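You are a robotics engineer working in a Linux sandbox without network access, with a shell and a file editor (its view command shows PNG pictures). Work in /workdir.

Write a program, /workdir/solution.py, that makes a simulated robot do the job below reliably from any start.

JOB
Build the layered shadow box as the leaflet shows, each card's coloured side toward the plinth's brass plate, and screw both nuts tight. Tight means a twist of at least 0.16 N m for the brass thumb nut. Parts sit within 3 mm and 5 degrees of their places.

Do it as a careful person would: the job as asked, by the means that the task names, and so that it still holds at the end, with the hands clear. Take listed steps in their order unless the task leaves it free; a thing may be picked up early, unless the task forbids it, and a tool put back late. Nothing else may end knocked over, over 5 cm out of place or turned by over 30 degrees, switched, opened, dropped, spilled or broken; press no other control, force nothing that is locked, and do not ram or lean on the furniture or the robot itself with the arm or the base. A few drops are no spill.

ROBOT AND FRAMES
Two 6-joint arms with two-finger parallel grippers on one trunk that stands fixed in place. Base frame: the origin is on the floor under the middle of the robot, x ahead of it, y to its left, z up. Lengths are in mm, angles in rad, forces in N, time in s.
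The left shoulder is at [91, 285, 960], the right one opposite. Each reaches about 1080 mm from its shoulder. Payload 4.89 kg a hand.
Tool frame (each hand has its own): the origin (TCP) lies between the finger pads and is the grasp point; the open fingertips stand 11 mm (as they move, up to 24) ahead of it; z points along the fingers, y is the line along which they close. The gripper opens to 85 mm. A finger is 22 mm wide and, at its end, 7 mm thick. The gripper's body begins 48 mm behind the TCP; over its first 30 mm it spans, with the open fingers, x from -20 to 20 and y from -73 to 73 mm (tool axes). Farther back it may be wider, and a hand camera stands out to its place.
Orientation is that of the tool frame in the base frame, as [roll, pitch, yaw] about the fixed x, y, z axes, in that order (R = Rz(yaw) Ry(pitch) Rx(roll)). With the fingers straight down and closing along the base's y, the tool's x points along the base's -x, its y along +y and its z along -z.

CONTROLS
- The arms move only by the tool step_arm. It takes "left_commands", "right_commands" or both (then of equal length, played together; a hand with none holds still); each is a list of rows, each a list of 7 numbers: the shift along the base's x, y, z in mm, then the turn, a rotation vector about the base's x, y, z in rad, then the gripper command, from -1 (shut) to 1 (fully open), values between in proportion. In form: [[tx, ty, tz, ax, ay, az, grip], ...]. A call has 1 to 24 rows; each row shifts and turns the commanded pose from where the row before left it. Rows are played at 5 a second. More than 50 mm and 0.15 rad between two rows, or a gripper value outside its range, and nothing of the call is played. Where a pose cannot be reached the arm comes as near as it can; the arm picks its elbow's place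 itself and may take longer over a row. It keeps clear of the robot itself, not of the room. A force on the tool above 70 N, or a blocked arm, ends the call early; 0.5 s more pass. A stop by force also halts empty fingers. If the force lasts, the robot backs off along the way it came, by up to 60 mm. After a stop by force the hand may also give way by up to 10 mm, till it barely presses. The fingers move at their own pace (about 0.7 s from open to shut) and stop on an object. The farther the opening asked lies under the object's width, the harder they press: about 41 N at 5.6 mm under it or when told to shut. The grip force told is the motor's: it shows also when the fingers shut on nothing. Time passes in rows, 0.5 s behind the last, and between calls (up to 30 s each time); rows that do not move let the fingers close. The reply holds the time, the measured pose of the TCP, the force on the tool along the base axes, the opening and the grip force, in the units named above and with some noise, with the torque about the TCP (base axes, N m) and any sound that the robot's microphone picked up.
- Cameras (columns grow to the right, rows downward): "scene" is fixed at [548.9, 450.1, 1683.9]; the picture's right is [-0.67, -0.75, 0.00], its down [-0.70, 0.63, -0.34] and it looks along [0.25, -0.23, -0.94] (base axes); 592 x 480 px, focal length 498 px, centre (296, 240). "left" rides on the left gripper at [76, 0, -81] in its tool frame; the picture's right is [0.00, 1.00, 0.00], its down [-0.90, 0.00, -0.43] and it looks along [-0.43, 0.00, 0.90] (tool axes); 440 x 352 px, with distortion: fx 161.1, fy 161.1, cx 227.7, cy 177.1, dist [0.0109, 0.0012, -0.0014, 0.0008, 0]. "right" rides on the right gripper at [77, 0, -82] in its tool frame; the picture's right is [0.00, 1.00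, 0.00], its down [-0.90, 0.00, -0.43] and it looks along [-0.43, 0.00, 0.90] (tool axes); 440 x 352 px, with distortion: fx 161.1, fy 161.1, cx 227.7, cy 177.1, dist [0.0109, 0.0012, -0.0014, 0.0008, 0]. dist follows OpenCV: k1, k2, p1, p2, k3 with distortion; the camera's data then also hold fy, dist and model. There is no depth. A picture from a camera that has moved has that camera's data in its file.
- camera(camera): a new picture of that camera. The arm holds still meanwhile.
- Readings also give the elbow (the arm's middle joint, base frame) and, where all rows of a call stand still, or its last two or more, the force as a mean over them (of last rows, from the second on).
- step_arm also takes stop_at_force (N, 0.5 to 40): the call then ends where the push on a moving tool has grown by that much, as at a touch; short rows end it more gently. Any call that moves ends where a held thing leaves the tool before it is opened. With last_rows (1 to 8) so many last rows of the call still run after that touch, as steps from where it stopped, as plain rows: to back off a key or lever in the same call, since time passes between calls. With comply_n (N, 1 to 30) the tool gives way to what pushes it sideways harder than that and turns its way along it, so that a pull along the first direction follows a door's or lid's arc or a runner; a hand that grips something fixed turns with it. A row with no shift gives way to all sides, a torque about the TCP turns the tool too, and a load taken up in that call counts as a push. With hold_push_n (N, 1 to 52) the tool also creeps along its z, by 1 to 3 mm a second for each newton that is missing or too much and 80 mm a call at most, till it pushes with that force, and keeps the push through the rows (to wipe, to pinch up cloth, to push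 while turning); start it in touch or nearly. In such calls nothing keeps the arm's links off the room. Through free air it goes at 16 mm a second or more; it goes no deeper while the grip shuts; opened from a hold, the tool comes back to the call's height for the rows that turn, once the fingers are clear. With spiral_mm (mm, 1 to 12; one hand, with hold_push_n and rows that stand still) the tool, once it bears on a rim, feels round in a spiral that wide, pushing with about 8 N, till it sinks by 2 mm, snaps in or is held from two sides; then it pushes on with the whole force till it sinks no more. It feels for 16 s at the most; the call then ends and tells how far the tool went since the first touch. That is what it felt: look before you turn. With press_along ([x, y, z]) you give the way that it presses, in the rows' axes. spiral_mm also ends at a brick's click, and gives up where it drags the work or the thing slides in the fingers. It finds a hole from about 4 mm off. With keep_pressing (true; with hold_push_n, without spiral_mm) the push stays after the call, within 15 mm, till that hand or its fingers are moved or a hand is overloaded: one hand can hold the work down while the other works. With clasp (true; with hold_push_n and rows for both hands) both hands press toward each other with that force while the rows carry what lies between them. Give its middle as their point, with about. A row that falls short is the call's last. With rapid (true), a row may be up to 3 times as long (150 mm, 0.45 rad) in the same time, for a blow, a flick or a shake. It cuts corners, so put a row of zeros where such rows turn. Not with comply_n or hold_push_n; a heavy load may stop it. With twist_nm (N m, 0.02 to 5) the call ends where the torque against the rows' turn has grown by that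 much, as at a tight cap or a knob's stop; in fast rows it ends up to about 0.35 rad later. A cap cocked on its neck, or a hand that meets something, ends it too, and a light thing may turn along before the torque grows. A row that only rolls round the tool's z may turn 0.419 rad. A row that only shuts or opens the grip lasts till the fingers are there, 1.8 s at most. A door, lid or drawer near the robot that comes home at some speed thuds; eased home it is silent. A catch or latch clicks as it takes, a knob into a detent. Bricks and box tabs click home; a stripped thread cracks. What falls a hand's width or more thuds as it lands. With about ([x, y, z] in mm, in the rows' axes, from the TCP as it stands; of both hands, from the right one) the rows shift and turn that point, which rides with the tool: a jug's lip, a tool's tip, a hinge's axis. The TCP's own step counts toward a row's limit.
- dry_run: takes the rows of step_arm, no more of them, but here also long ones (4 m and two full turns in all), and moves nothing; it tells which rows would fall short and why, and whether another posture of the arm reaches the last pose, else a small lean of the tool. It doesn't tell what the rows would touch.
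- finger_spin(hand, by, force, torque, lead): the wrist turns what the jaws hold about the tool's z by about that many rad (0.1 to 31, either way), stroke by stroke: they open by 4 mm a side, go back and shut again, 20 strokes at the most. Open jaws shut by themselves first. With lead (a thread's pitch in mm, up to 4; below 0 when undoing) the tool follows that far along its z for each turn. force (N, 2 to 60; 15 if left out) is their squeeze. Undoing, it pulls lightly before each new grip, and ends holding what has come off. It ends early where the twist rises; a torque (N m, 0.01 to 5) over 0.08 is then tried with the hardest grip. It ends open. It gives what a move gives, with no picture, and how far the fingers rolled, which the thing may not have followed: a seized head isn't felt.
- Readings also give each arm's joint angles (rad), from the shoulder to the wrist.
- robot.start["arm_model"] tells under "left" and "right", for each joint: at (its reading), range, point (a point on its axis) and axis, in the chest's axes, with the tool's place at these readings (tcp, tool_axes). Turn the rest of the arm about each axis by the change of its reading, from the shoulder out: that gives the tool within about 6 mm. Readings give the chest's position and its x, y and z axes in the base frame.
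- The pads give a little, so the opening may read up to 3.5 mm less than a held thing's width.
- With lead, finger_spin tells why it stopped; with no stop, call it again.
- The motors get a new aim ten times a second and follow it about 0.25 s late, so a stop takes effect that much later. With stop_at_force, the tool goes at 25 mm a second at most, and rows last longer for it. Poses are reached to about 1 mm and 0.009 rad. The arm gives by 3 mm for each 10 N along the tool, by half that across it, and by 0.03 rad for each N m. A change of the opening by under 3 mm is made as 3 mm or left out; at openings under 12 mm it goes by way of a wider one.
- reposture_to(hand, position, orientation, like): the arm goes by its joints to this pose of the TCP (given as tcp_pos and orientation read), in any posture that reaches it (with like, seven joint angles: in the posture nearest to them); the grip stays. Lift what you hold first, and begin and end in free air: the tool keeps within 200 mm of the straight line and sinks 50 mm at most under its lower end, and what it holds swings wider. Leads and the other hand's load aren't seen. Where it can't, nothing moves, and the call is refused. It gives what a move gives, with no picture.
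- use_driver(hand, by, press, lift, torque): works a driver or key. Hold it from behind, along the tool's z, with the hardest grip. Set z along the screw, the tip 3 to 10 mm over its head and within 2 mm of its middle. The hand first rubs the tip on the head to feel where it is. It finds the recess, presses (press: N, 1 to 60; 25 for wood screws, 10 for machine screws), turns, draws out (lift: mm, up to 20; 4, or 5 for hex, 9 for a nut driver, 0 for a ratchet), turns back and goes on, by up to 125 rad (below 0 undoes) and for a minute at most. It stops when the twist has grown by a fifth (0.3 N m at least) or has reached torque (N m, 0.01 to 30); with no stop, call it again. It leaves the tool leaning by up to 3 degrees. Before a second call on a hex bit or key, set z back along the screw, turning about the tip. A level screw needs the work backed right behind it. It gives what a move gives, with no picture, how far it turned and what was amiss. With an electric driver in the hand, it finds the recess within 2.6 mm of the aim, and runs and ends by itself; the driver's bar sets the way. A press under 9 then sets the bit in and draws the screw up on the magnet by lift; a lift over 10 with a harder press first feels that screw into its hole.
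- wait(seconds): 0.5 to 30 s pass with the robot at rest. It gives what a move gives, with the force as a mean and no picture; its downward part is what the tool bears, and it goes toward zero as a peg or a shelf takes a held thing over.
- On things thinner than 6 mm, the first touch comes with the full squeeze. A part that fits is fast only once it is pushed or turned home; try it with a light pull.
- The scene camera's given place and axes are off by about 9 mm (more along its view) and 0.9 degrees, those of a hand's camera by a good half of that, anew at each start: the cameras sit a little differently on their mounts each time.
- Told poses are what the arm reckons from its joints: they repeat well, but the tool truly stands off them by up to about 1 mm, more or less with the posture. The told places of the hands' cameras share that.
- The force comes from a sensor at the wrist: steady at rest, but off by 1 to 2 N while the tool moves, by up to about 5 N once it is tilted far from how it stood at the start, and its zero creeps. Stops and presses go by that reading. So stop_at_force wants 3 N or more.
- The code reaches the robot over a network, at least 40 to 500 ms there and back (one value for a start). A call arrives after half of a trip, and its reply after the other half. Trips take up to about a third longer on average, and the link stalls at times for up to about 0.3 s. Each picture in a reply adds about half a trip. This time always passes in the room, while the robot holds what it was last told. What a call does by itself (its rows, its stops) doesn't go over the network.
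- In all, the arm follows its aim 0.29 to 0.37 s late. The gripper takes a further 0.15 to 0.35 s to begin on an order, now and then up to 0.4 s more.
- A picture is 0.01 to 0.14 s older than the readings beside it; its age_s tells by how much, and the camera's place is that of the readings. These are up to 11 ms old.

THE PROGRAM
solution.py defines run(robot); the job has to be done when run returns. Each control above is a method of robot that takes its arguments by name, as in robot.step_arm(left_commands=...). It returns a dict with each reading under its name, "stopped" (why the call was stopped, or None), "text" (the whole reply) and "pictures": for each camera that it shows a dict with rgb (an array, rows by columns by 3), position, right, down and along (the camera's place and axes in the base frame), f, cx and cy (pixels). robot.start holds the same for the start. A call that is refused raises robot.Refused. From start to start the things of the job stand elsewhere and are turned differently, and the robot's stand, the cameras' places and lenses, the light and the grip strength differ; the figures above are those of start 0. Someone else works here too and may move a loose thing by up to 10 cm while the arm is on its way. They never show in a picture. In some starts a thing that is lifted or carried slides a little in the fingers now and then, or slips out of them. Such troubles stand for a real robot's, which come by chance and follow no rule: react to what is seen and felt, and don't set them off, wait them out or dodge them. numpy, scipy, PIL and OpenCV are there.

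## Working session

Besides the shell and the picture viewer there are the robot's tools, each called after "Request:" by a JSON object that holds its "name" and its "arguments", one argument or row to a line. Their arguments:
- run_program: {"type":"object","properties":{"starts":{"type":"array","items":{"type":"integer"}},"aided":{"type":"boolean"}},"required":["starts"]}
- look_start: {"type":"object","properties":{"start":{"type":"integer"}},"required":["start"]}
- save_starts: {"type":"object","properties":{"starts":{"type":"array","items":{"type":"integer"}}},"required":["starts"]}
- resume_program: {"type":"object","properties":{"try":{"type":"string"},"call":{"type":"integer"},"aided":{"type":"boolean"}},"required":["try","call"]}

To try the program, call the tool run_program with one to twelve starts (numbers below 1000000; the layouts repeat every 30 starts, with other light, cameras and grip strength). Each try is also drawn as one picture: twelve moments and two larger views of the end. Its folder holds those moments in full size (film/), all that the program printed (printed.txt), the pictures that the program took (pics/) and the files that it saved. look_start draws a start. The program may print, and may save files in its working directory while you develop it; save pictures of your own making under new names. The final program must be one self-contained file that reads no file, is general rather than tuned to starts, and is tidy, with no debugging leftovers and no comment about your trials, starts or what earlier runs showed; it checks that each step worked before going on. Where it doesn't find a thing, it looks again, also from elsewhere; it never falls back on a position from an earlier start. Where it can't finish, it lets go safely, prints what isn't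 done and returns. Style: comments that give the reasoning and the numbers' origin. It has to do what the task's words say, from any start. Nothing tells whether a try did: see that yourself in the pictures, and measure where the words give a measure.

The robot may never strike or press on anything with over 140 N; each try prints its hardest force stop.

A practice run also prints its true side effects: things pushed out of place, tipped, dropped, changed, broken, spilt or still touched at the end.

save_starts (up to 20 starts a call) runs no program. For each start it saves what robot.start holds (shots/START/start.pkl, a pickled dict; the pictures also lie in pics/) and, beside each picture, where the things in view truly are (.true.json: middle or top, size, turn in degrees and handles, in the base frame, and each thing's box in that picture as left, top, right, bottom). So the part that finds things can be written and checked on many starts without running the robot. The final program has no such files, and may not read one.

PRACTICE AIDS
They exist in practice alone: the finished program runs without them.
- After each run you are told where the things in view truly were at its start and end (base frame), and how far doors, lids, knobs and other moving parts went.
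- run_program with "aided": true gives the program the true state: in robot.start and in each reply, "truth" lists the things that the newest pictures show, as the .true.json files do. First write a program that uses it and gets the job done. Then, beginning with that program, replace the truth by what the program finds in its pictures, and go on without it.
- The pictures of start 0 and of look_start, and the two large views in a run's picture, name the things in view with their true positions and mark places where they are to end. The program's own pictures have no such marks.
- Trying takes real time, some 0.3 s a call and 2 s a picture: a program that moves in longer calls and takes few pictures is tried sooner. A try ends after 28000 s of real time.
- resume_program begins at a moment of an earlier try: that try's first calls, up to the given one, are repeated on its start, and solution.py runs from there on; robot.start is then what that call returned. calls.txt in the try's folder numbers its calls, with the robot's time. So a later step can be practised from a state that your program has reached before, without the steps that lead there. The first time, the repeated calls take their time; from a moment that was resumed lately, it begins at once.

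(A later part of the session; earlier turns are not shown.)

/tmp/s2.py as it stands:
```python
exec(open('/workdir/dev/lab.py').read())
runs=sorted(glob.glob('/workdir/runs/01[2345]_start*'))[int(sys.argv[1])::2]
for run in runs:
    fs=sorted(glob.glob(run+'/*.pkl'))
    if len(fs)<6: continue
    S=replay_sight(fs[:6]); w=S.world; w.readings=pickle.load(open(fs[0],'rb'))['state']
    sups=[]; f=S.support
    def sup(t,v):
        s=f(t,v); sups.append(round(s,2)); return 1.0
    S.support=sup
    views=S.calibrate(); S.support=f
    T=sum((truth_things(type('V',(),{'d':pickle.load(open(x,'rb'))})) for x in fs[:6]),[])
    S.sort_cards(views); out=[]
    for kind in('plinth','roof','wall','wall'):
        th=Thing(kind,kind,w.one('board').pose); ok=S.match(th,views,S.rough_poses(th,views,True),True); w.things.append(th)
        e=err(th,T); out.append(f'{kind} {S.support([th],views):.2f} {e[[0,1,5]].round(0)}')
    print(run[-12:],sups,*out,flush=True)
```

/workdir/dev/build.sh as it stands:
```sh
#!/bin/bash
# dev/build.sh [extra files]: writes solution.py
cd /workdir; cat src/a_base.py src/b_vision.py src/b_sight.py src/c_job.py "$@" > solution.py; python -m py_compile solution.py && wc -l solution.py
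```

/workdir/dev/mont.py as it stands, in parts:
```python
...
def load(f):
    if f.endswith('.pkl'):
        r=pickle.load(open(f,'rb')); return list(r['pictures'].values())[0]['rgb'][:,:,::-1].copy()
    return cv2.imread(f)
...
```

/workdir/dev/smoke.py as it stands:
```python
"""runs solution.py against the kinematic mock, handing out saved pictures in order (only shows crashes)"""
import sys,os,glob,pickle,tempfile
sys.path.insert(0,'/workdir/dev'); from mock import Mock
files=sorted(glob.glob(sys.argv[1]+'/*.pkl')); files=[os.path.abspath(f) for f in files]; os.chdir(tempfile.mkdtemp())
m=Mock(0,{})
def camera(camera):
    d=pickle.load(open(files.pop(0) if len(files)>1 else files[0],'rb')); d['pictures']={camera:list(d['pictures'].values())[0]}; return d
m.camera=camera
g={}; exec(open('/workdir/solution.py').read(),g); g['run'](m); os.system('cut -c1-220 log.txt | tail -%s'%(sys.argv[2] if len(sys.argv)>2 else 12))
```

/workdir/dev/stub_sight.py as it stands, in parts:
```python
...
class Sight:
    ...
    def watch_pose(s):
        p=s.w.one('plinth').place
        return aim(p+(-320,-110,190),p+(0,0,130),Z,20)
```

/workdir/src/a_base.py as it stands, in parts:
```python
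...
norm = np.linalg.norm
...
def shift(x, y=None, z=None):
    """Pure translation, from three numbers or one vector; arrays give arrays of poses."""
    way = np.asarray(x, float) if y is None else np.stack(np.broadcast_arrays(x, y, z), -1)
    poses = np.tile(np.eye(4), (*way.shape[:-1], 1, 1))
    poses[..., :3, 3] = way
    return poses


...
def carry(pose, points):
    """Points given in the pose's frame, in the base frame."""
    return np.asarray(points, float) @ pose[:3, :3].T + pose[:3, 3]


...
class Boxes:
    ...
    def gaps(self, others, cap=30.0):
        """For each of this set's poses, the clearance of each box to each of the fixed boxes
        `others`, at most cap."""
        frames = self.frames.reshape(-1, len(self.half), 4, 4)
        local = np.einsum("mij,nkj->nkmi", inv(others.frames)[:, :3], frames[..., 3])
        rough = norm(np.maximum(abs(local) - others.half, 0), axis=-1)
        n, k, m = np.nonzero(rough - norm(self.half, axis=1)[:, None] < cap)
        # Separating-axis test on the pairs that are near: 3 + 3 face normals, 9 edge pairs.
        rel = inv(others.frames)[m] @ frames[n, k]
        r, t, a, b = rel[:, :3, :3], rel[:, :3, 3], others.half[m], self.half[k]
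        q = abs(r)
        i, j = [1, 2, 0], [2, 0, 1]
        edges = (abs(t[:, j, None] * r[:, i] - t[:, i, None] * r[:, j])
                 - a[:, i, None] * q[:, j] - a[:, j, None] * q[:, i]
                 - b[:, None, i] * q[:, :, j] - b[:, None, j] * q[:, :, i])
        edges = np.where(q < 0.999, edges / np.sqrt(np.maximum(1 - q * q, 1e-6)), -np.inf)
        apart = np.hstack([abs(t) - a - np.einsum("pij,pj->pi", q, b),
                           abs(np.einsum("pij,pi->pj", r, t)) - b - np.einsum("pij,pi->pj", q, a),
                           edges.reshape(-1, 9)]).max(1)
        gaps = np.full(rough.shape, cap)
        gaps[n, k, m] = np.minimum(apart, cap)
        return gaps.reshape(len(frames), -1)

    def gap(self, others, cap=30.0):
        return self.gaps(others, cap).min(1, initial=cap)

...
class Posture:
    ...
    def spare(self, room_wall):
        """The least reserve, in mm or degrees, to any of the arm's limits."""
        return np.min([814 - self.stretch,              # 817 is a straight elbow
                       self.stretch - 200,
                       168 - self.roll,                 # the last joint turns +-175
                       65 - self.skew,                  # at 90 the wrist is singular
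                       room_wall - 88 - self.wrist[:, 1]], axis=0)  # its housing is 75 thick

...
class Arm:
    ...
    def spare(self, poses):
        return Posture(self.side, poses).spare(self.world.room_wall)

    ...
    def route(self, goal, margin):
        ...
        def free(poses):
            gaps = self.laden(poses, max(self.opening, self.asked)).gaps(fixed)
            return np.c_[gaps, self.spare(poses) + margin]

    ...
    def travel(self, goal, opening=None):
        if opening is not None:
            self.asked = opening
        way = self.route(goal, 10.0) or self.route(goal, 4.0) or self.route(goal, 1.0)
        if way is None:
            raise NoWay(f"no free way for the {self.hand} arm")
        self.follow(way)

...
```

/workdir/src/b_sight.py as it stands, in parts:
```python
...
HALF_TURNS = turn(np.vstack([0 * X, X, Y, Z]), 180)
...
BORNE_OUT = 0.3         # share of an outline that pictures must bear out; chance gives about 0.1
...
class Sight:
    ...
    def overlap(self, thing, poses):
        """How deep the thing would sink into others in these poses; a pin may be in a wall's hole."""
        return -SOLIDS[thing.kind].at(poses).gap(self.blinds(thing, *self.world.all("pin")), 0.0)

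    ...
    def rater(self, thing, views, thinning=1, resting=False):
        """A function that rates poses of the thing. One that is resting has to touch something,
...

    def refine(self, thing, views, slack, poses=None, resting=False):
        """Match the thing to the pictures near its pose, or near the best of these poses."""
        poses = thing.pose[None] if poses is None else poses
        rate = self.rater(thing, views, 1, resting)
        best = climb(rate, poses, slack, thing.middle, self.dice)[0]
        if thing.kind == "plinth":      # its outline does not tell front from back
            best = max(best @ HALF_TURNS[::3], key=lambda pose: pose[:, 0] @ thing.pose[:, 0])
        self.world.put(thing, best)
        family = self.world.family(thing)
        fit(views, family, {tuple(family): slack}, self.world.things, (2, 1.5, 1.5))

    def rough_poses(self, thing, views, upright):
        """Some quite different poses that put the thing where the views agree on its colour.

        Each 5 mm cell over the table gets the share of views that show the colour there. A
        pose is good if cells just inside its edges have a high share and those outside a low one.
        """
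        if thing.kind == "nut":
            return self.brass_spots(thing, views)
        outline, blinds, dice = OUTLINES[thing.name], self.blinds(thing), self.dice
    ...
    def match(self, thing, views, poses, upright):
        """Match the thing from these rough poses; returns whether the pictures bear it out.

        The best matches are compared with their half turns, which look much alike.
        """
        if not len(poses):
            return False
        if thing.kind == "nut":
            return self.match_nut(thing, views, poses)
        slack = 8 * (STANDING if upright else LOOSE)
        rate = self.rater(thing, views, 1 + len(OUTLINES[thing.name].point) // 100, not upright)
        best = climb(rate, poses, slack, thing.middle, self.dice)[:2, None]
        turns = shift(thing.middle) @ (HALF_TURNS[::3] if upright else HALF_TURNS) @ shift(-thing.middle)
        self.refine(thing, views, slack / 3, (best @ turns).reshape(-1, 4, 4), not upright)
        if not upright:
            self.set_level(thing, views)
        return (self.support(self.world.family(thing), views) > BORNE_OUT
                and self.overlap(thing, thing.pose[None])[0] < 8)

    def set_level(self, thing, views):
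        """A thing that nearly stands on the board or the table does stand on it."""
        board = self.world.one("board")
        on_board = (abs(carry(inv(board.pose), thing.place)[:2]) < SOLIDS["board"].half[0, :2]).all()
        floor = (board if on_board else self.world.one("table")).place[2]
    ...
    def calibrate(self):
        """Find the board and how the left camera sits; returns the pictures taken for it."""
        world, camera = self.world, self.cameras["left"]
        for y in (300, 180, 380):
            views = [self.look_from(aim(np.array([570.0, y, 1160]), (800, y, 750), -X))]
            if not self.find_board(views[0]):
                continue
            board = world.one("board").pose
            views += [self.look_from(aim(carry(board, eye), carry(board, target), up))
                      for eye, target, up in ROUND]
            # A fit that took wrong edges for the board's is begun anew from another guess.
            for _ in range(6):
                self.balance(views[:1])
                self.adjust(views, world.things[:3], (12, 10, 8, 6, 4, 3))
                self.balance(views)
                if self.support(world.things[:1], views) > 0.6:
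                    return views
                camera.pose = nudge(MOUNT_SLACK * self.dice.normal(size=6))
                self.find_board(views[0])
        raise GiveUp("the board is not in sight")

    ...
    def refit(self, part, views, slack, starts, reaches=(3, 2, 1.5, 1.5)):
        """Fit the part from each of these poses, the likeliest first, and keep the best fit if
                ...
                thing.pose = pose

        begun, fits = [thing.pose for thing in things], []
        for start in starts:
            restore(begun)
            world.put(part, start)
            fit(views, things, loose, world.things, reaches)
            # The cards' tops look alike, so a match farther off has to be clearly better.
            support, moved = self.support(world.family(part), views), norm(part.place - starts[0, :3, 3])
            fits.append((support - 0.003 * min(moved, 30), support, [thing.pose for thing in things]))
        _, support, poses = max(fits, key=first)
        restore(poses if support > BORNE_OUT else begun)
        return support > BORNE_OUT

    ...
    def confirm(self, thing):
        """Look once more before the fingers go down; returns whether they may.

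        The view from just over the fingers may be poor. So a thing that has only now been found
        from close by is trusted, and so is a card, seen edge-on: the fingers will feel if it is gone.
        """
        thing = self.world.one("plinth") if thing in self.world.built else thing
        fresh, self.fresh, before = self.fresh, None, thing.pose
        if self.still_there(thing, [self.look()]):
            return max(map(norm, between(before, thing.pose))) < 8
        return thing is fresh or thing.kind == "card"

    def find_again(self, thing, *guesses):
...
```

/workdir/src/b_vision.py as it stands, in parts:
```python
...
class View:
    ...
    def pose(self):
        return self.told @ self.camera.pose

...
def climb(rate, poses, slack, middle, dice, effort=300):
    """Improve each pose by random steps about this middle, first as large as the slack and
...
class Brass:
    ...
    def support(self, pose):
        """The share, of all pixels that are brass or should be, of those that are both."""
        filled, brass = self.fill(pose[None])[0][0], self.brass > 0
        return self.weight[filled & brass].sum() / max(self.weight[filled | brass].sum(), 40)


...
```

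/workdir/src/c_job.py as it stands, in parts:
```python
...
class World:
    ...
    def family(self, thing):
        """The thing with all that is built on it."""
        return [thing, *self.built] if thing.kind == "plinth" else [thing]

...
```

```bash
cd /workdir && grep -n "refine" src/*.py && python - <<'EOF'
def sub(f, a, b):
    s=open(f).read(); assert s.count(a)==1, (f, a, s.count(a)); open(f,'w').write(s.replace(a,b))
V='src/b_vision.py'; S='src/b_sight.py'; A='src/a_base.py'
s=open(S).read(); i=s.index('    def refine(self'); j=s.index('    def rough_poses')
s=s[:i]+s[j:]
open(S,'w').write(s)
sub(S,'''        turns = shift(thing.middle) @ (HALF_TURNS[::3] if upright else HALF_TURNS) @ shift(-thing.middle)
        self.refine(thing, views, slack / 3, (best @ turns).reshape(-1, 4, 4), not upright)
        if not upright:
            self.set_level(thing, views)
        return (self.support(self.world.family(thing), views) > BORNE_OUT
                and self.overlap(thing, thing.pose[None])[0] < 8)
''','''        turns = shift(thing.middle) @ (HALF_TURNS[::3] if upright else HALF_TURNS) @ shift(-thing.middle)
        poses = climb(self.rater(thing, views, 1, not upright), (best @ turns).reshape(-1, 4, 4),
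                      slack / 3, thing.middle, self.dice)
        if thing.kind == "plinth":      # its outline does not tell front from back
            poses = poses[poses[:, :3, 0] @ thing.pose[:3, 0] > 0]
        if not self.refit(thing, views, slack / 3, poses):
            return False
        if not upright:
            self.set_level(thing, views)
        return self.overlap(thing, thing.pose[None])[0] < 8
''')
sub(S,'''            support, moved = self.support(world.family(part), views), norm(part.place - starts[0, :3, 3])
''','''            support = self.support(world.family(part), views)
            moved = norm(carry(part.pose, part.middle) - carry(starts[0], part.middle))
''')
sub(S,'''views) > 0.6:''','''views) > 0.45:''')
sub(S,'''        The view from just over the fingers may be poor. So a thing that has only now been found
        from close by is trusted, and so is a card, seen edge-on: the fingers will feel if it is gone.
''','''        The view from just over the fingers may be poor. So a thing that has only now been found
        from close by is trusted: the fingers will feel if it is gone.
''')
sub(S,'''        return thing is fresh or thing.kind == "card"
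''','''        return thing is fresh
''')
EOF
dev/par.sh /tmp/s2.py | cut -c1-12,30-
```

```text
src/b_sight.py:136:    def refine(self, thing, views, slack, poses=None, resting=False):
src/b_sight.py:207:        self.refine(thing, views, slack / 3, (best @ turns).reshape(-1, 4, 4), not upright)
/012_start61)] plinth 0.49 [  -1.    0. -180.] roof 0.54 [-2.  0. -0.] wall 0.42 [-2.  0. -0.] wall 0.44 [-2.  0. -0.]
/012_start66)] plinth 0.53 [-3. -0. -0.] roof 0.57 [-3.  1. -0.] wall 0.54 [-3.  1. -0.] wall 0.48 [-3.  0.  0.]
/013_start63] plinth 0.56 [  -0.   -0. -180.] roof 0.59 [-1. -0.  0.] wall 0.50 [-1. -1. -0.] wall 0.53 [-1. -1.  0.]
/013_start78)] plinth 0.60 [  1.  -1. 180.] roof 0.58 [-0. -0. -0.] wall 0.55 [-1. -1. -0.] wall 0.51 [-1. -1. -0.]
014_start111)] plinth 0.57 [ -1.   1. 180.] roof 0.59 [-1.  1. -0.] wall 0.48 [-1.  1.  0.] wall 0.49 [-2.  1.  0.]
/014_start93)] plinth 0.57 [ 1.  1. -0.] roof 0.58 [ 1.  2. -0.] wall 0.53 [ 0.  1. -0.] wall 0.51 [0. 1. 0.]
/014_start97)] plinth 0.57 [  1.  -0. 180.] roof 0.61 [ 0. -0. -0.] wall 0.55 [-0. -0.  0.] wall 0.52 [ 0. -1. -0.]
/014_start99)] plinth 0.58 [0. 1. 0.] roof 0.63 [-0.  1.  0.] wall 0.51 [-0.  1. -0.] wall 0.44 [-0.  0. -0.]
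015_start111)] plinth 0.53 [ -1.   1. 180.] roof 0.61 [-1.  1. -0.] wall 0.50 [-1.  1.  0.] wall 0.49 [-2.  1.  0.]
/015_start93)] plinth 0.55 [  1.   1. 180.] roof 0.56 [ 0.  2. -0.] wall 0.48 [ 0.  2. -0.] wall 0.50 [ 0.  2. -0.]
/015_start98)] plinth 0.57 [ 2. -1. -0.] roof 0.62 [ 1. -1. -0.] wall 0.54 [ 1. -1. -0.] wall 0.50 [ 1. -1. -0.]
/012_start62)] plinth 0.55 [  0.  -0. 180.] roof 0.60 [-0. -0. -0.] wall 0.57 [-1. -1.  0.] wall 0.56 [-0. -1.  0.]
/013_start61)] plinth 0.49 [ -1.   0. 180.] roof 0.54 [-2.  0. -0.] wall 0.42 [-1. -0.  0.] wall 0.41 [-1.  0. -0.]
/013_start69)] plinth 0.52 [ -1.  -0. 180.] roof 0.62 [-1.  0. -0.] wall 0.55 [-2.  0.  0.] wall 0.57 [-2.  0.  0.]
014_start108)] plinth 0.54 [  -1.    1. -180.] roof 0.57 [-1.  0.  0.] wall 0.49 [-1.  0.  0.] wall 0.50 [-1. -0.  0.]
/014_start91)] plinth 0.54 [ -1.   1. 180.] roof 0.53 [-2.  1. -0.] wall 0.50 [-2.  1. -0.] wall 0.50 [-2.  1. -0.]
/014_start96)] plinth 0.54 [ 1. -0. -0.] roof 0.55 [ 1. -0.  0.] wall 0.46 [ 1. -0. -0.] wall 0.44 [ 1. -1. -0.]
/014_start98)] plinth 0.56 [  2.  -1. 180.] roof 0.61 [ 1. -1. -0.] wall 0.54 [ 1. -1. -0.] wall 0.50 [ 1. -1.  0.]
015_start108)] plinth 0.53 [ -1.   1. 180.] roof 0.59 [-1.  0.  0.] wall 0.52 [-1.  0.  0.] wall 0.53 [-1.  0.  0.]
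/015_start91)] plinth 0.52 [ -1.   1. 180.] roof 0.52 [-1.  1. -0.] wall 0.48 [-2.  1. -0.] wall 0.50 [-2.  1. -0.]
/015_start97)] plinth 0.55 [  1.  -1. 180.] roof 0.58 [ 0. -0. -0.] wall 0.53 [-0. -0. -0.] wall 0.51 [-0. -1. -0.]
```

```bash
cd /workdir && python - <<'EOF'
def sub(f, a, b):
    s=open(f).read(); assert s.count(a)==1, (f, a, s.count(a)); open(f,'w').write(s.replace(a,b))
S='src/b_sight.py'
sub(S,'''            poses = poses[poses[:, :3, 0] @ thing.pose[:3, 0] > 0]
''','''            poses = poses @ HALF_TURNS[3 * (poses[:, :3, 0] @ thing.pose[:3, 0] < 0)]
''')
EOF
dev/build.sh dev/spy.py && time python dev/smoke.py runs/013_start61 14; cat dev/mock.py dev/stub_sight.py dev/mockall.sh
```

```text
2146 solution.py
t=37 #14 match True wall [717.7  73.4 799.5] yaw -179.9 tilt 0.0 | err [-1.3  0.4  0.5] yaw 180.0 tilt 0 sup 0.35  (1s)
t=37 #14 match True nut [824.2 381.4 756.5] yaw -0.6 tilt 0.0 | err [-0.8  0.4  0.5] yaw 149.0 tilt 0 sup 0.82 [320.4, 0.87, 321.7, 0.82, 35.47] (1s)
t=42 #16 match False nut [863.7 354.8 760.9] yaw -4.6 tilt 64.7 | err [ 38.7 -26.2   4.9] yaw 149.0 tilt 0 sup 0.00 [-125.25, 0.0, -73.06, 0.0, 64.7] (0s)
Traceback (most recent call last):
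  File "<string>", line 2142, in run
  File "<string>", line 2053, in run
  File "<string>", line 2010, in build
  File "<string>", line 1301, in survey
  File "<string>", line 1177, in hunt
  File "<string>", line 971, in look_at
  File "<string>", line 148, in gap
  File "<string>", line 145, in gaps
ValueError: cannot reshape array of size 0 into shape (0,newaxis)

CRASH ValueError('cannot reshape array of size 0 into shape (0,newaxis)')
"""kinematic mock robot, for testing the planning offline"""
import sys,pickle,json,glob,time,numpy as np
from scipy.spatial.transform import Rotation as Rot
def truth_of(s):
    T={}
    for f in glob.glob(f'/workdir/shots/{s}/pics/*.true.json'):
        for t in json.load(open(f))['things']: T[(t['name'],tuple(t['centre']))]=t
    return list(T.values())
class Mock:
    class Refused(Exception): pass
    def __init__(s,n,g):
        s.start=pickle.load(open(f'/workdir/shots/{n}/start.pkl','rb')); s.start['truth']=truth_of(n); s.st={k:v for k,v in s.start.items() if k!='pictures'}; s.g=g; s.calls=0; s.width=None
    def step_arm(s,left_commands=None,right_commands=None,**k):
        s.calls+=1; st=dict(s.st)
        for h,rows in(('left',left_commands),('right',right_commands)):
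            if not rows: continue
            assert len(rows)<=24
            p=np.array(st[h+'_tcp_pos'],float); R=Rot.from_euler('xyz',st[h+'_orientation'])
            for r in rows:
                assert np.linalg.norm(r[:3])<=50 and np.linalg.norm(r[3:6])<=.15 and -1<=r[6]<=1
                p+=r[:3]; R=Rot.from_rotvec(r[3:6])*R
            st[h+'_tcp_pos']=list(p); st[h+'_orientation']=list(R.as_euler('xyz')); w=42.5*(rows[-1][6]+1)
            if h=='left':
                if w>0: s.held=None
                elif st['left_opening']>0 and s.width: s.held=s.width; s.width=None
                w=max(w,getattr(s,'held',None) or 0)
            st[h+'_opening']=w; st['t']=round(st['t']+len(rows)*.2+.9,1)
        s.st=st; return st
    def finger_spin(s,**k):
        st=dict(s.st); st['stopped']='the twist at the wrist rose to the torque asked for'; st['fingers rolled']=36; s.st['left_opening']=st['left_opening']=35; s.st['t']+=140; return st
if __name__=='__main__':
    g={}; exec(open('/workdir/src/a_base.py').read()+open('/workdir/dev/stub_sight.py').read()+open('/workdir/src/c_job.py').read(),g)
    S=g['Sight']; J=g['Job']; V=len(sys.argv)<3
    S.shot=lambda s,*a:{'truth':s.w.robot.start['truth']}
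    def confirm(s,p): s.w.robot.width=g['GRIP_WIDTH'][p.kind]; return True
    S.confirm=confirm; S.check_load=lambda s:None; S.height_over_seat=lambda s,p:0
    S.find_again=lambda s,p,*a:print('   at',p.name,p.place,round(g['tilt_of'](p.pose)),len(s.w.built),end='')
    S.watch=lambda s:s.w.right.travel(s.watch_pose())
    _grip=J.grip
    def grip(s,gr):
        _grip(s,gr); a=s.arm
        if V: print(f"  t={s.world.readings['t']} {a.load.name} tcp {a.pose[:3,3]} z {a.pose[:3,2]*10} x {a.pose[:3,0]} spare {a.spare(a.pose[None])}")
    J.grip=grip; g['print']=lambda *a:None if '##' in a[0] else print(' |',a[0].replace('The shadow box is built and both nuts are tight.','OK'),end='')
    for n in sys.argv[1:]:
        t=time.time(); m=Mock(int(n),g); print('== start',n,end=''); g['run'](m); print(' | sim',m.st['t'],'calls',m.calls,'cpu',round(time.time()-t,1))

import pickle
_print=print
def print(*a):
    with open('log.txt','a') as f: _print(*a,file=f)
    if str(a[0]).startswith('Stopped'): _print(*a)
_take=Arm.take
def take(self,reply):
    load=self.load; t0=self.world.readings['t']; p0=self.pose[:3,3]
    try: return _take(self,reply)
    except Slipped:
        print(f"  ## slip {load.name} call t {t0}..{reply['t']} from {p0} at {self.pose[:3,3]} {reply['stopped']}"); raise
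    finally:
        if self.load and self.hand=='left' and 'truth' in reply:
            c=[t for t in reply['truth'] if t_kind(t)[1]==load.name]; h={'wall':101,'card':100,'roof':38,'nut':15}[load.kind]; mid=carry(load.pose,(0,0,h/2))
            if c:
                t=min(c,key=lambda t:norm(t['centre']-mid)); off=self.pose[:3,:3].T@(t['centre']-mid); dt=t['tilt']-tilt_of(load.pose)
                key=np.r_[off,dt]
                if norm(key-getattr(self,'key',0))>2.2: print(f"  ## inhand t {reply['t']} {load.name} off(tool) {off} tilt {t['tilt']} vs {tilt_of(load.pose):.1f} tcp {self.pose[:3,3]}"); self.key=key
        elif self.hand=='left': self.key=0
Arm.take=take
np.set_printoptions(precision=1,suppress=True,linewidth=200)
NAMES={'yellow':'yellow card','pink':'pink card','purple':'purple card','blue':'blue card','green':'green card','black':'black card','pane':'clear pane'}
def t_kind(t):
    n=t['name']
    for k in ('plinth','wall','roof','nut'):
        if k in n: return k,k
    for k in NAMES:
        if k in n: return 'card',NAMES[k]
    return None,None
def t_pose(t):
    k,_=t_kind(t); h={'plinth':141,'wall':101,'card':100,'roof':38,'nut':15}[k]
    R=turn(Z,t['yaw'])
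    c=np.array(t['centre'],float)
    if k=='nut' and t['tilt']>3:
        R=turn(X,-t['tilt']) if t['tilt']>80 and c[1]>515 else turn(Y,-t['tilt'])
    P=shift(c)@R@shift(0,0,-h/2)
    if t['tilt']<=3 and abs(P[2,3]-749)<1.1: P[2,3]=749
    if t['tilt']<=3 and abs(P[2,3]-740)<1.1: P[2,3]=740
    return P
CAMERA=shift(76,0,-81)@frame(np.zeros(3),(-.431,0,.902),Y)
def aim(eye,target,up,above=15):
    """tool pose with the camera at eye and target `above` degrees over the picture's middle"""
    ahead=unit(np.asarray(target,float)-eye)
    return frame(eye,ahead,np.cross(ahead,up))@turn(X,-above)@inv(CAMERA)
class Sight:
    def __init__(s,world):
        s.w=world; s.n=0; s.seen={}; s.truth=list(world.robot.start.get('truth',[]))
        orig=world.robot.step_arm
    def shot(s,tag,cam='left'):
        r=s.w.robot.camera(camera=cam)
        d=dict(r); d['state']={k:v for k,v in s.w.readings.items() if k not in('pictures','text','truth')}
        d['things']=[(t.name,t.kind,t.pose.copy()) for t in s.w.things]; d['load']=s.w.left.load.name if s.w.left.load else None; d['hold']=s.w.left.hold
        pickle.dump(d,open(f'{s.n:03d}_{tag}_{cam}.pkl','wb')); s.n+=1
        s.truth=r['truth']; s.watch(); return r
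    def match(s,th,truth=None):
        c=[t for t in (truth or s.truth) if t_kind(t)[1]==th.name]
        if th.kind in('wall','nut'):
            o=[x for x in s.w.all(th.kind) if x is not th]
            c=[t for t in c if not any(norm(t_pose(t)[:3,3]-x.place)<12 for x in o)]
        return min(c,key=lambda t:norm(t_pose(t)[:3,3]-th.place)) if c else None
    def watch(s):
        for th in s.w.things:
            if th.kind in('plinth','wall','card','roof','nut') and th is not s.w.left.load:
                t=s.match(th)
                if t is None: continue
                key=(tuple(t['centre']),t['tilt'])
                if norm(t_pose(t)[:3,3]-th.place)>3 and s.seen.get(th)!=key:
                    print(f"  !! t={s.w.readings['t']} {th.name} expected {th.place} is",t['centre'],t['yaw'],t['tilt'])
                s.seen[th]=key
    def note(s,tag):
        a=s.w.left; x=''
        if a.load:
            t=s.match(a.load,s.w.readings.get('truth'))
            if t:
                h={'wall':101,'card':100,'roof':38,'nut':15}[a.load.kind]
                x=f"{a.load.name} off {np.array(t['centre'])-carry(a.load.pose,(0,0,h/2))} yaw {t['yaw']} tilt {t['tilt']}"
        print(f"t={s.w.readings['t']} {tag} tcp {a.pose[:3,3]} op {a.opening} {x}")
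    def survey(s):
        w=s.w; a=w.left; T=list(w.robot.start['truth'])
        a.travel(aim(np.array([570,300,1160.]),(800,300,749),-X),0.0); T+=s.shot('over')['truth']
        y=[t for t in T if 'yellow' in t['name']][0]; B=shift(y['centre'][0],y['centre'][1]-182,749)
        w.things=[Thing('board','board',B),Thing('table','table',B@shift(0,0,-9)),Thing('leaflet','leaflet',B@shift(188.5,0,-9)@turn(Y,-60))]
        for x,yy in((-70,182),(0,182),(70,182),(140,182),(5,-182),(72,-182),(140,-182)): w.things.append(Thing('holder','holder',B@shift(x,yy,0)@turn(Z,-90)))
        s.add(T)
        for t in w.all('wall'): w.things.append(Thing('pin','pin',t.pose@shift(-3,0,0)))
        for i,(e,t,u) in enumerate((((-220,110,270),(20,170,40),-X),((-20,60,300),(30,200,0),Y),((-200,0,230),(60,0,10),-X),((-20,-40,300),(0,-190,0),-Y),((-220,-120,270),(0,-170,40),-X))):
            a.travel(aim(carry(B,e),carry(B,t),u)); s.add(s.shot('survey')['truth'])
    def add(s,T):
        for t in T:
            k,n=t_kind(t)
            if k and not any(x.name==n and (k not in('wall','nut') or norm(x.place-t_pose(t)[:3,3])<12) for x in s.w.things) and len([x for x in s.w.things if x.name==n])<2: s.w.things.append(Thing(n,k,t_pose(t)))
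    def confirm(s,part):
        s.shot('confirm_'+part.kind); t=s.match(part)
        return t is not None and norm(t_pose(t)[:3,3]-part.place)<3
    def check_load(s):
        a=s.w.left; s.shot('hover_'+a.load.kind)
        t=s.match(a.load); h={'wall':101,'card':100,'roof':38,'nut':15}[a.load.kind]
        if a.load.kind=='card': s.shot('hover_card','right')
        p=s.match(s.w.one('plinth'))
        if p and norm(t_pose(p)[:3,3]-s.w.one('plinth').place)>2: s.w.put(s.w.one('plinth'),t_pose(p))
        s.note('hover')
        if t:
            off=np.array(t['centre'])-carry(a.load.pose,(0,0,h/2))
            if norm(off)>1.8:
                off=a.pose[:3,:3].T@off; off[1]=0; a.hold=shift(off)@a.hold; a.load.pose=a.pose@a.hold; print('  !! slid',off,t['tilt'])
    def check_seated(s,part):
        s.shot('seated_'+part.kind); t=s.match(part); print('   seated',part.name,t and (t['centre'],t['yaw'],t['tilt']))
    def find_again(s,part):
        a=s.w.left; B=s.w.one('board').pose
        c=np.clip(carry(inv(B),part.place),(-150,-150,0),(60,120,0))
        a.travel(aim(carry(B,c+(-120,0,290)),part.place,-X)); s.shot('again_'+part.kind); t=s.match(part)
        if t is None: s.shot('again','scene'); t=s.match(part)
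        if t is None: raise GiveUp('lost')
        print('   found',part.name,t['centre'],t['yaw'],t['tilt'])
        if t['tilt']>10 and part.kind!='nut': s.shot('fallen','scene'); raise GiveUp('fallen')
        part.pose=t_pose(t)
    def find_nuts(s):
        for n in s.w.all('nut'): s.find_again(n)
    def watch_pose(s):
        p=s.w.one('plinth').place
        return aim(p+(-320,-110,190),p+(0,0,130),Z,20)
#!/bin/bash
export OMP_NUM_THREADS=1 OPENBLAS_NUM_THREADS=1; cd /tmp
python /workdir/dev/mock.py $(seq 0 14) > /tmp/o0 2>&1 & python /workdir/dev/mock.py $(seq 15 29) > /tmp/o1 2>&1; wait; cat /tmp/o0 /tmp/o1
real	1m39.510s
user	1m57.054s
sys	0m4.245s
```

```bash
cd /workdir && python - <<'EOF'
def sub(f, a, b):
    s=open(f).read(); assert s.count(a)==1, (f, a, s.count(a)); open(f,'w').write(s.replace(a,b))
A='src/a_base.py'
sub(A,'''        return gaps.reshape(len(frames), -1)
''','''        return gaps
''')
sub(A,'''.min(1, initial=cap)''','''.min((1, 2), initial=cap)''')
sub(A,'''            return np.c_[gaps, self.spare(poses) + margin]''','''            return np.c_[gaps.reshape(len(poses), -1), self.spare(poses) + margin]''')
sub('dev/mock.py','''S.check_load=lambda s:None;''','''S.check_load=lambda s:s.w.left.load.kind=='roof' and s.w.right.travel(s.watch_pose());''')
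sub('dev/mock.py','''S.watch=lambda''','''S.calibrate_right=lambda''')
EOF
time dev/mockall.sh | cut -c1-200
```

```text
== start 0   at nut [670. 255. 749.] 0 10   at nut [670. 255. 749.] 0 11 | OK | sim 651.6 calls 158 cpu 17.1
== start 1   at nut [680. 255. 761.] 90 10   at nut [670. 255. 749.] 0 10   at nut [670. 255. 749.] 0 11 | OK | sim 682.8 calls 168 cpu 28.9
== start 2   at nut [670. 255. 749.] 0 10   at nut [670. 255. 749.] 0 11 | OK | sim 665.2 calls 160 cpu 21.5
== start 3   at nut [670. 255. 749.] 0 10   at nut [670. 255. 749.] 0 11 | OK | sim 652.8 calls 158 cpu 17.9
== start 4   at nut [670. 255. 749.] 0 10   at nut [670. 255. 749.] 0 11 | OK | sim 655.6 calls 158 cpu 17.4
== start 5   at nut [670. 255. 749.] 0 10 | OK | sim 636.3 calls 149 cpu 15.3
== start 6 | Stopped, because a nut lies where the fingers cannot get at it. Not fitted: nut, nut. | sim 297.0 calls 122 cpu 15.6
== start 7   at nut [670. 255. 749.] 0 10   at nut [670. 255. 749.] 0 11 | OK | sim 658.1 calls 159 cpu 20.7
== start 8   at nut [670. 285. 749.] 0 10   at nut [670. 305. 749.] 0 11 | OK | sim 665.1 calls 159 cpu 28.8
== start 9   at plinth [870. 305. 749.] 0 1   at nut [720. 305. 749.] 0 10   at nut [720. 305. 749.] 0 11 | OK | sim 661.5 calls 163 cpu 28.5
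== start 10   at nut [670. 255. 749.] 0 10 | OK | sim 634.1 calls 149 cpu 15.7
== start 11   at nut [670. 255. 749.] 0 10   at nut [670. 255. 749.] 0 11 | OK | sim 648.8 calls 158 cpu 17.2
== start 12 | OK | sim 616.8 calls 140 cpu 14.7
== start 13   at nut [670. 305. 749.] 0 10   at nut [670. 305. 749.] 0 11 | OK | sim 731.1 calls 173 cpu 29.7
== start 14   at nut [670. 255. 749.] 0 10   at nut [670. 255. 749.] 0 11 | OK | sim 658.5 calls 159 cpu 18.2
== start 15   at nut [670. 255. 749.] 0 10   at nut [670. 255. 749.] 0 11 | OK | sim 657.9 calls 159 cpu 17.9
== start 16   at nut [670. 305. 749.] 0 10 | OK | sim 640.5 calls 149 cpu 23.2
== start 17   at nut [688. 239. 749.] 0 10 | OK | sim 651.7 calls 151 cpu 26.9
== start 18   at plinth [860. 255. 749.] 0 1   at nut [680. 255. 761.] 90 10   at nut [670. 255. 749.] 0 10   at nut [670. 255. 749.] 0 11 | OK | sim 695.8 calls 172 cpu 30.3
== start 19   at nut [670. 355. 749.] 0 11 | OK | sim 627.9 calls 147 cpu 21.7
== start 20   at nut [670. 255. 749.] 0 10   at nut [670. 255. 749.] 0 11 | OK | sim 656.6 calls 158 cpu 18.1
== start 21   at nut [670. 255. 749.] 0 10 | OK | sim 634.7 calls 149 cpu 14.3
== start 22   at nut [670. 255. 749.] 0 10   at nut [670. 255. 749.] 0 11 | OK | sim 664.4 calls 160 cpu 19.6
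== start 23   at nut [670. 255. 749.] 0 10   at nut [670. 255. 749.] 0 11 | OK | sim 653.6 calls 158 cpu 15.6
== start 24   at nut [670. 255. 749.] 0 10   at nut [670. 255. 749.] 0 11 | OK | sim 664.8 calls 160 cpu 19.4
== start 25   at nut [650. 395. 749.] 0 0   at nut [670. 255. 749.] 0 10 | OK | sim 660.1 calls 159 cpu 20.1
== start 26   at nut [670. 255. 749.] 0 11 | OK | sim 633.1 calls 149 cpu 14.7
== start 27   at plinth [870. 305. 749.] 0 1   at nut [720. 305. 749.] 0 11 | OK | sim 648.1 calls 155 cpu 26.0
== start 28   at nut [650. 395. 749.] 0 0   at nut [670. 255. 749.] 0 10 | OK | sim 669.1 calls 161 cpu 28.9
== start 29   at nut [670. 255. 749.] 0 10 | OK | sim 634.5 calls 149 cpu 15.5
real	5m12.694s
user	9m19.230s
sys	0m55.695s
```

```bash
cd /workdir && dev/build.sh dev/spy.py
```

```text
2146 solution.py
```

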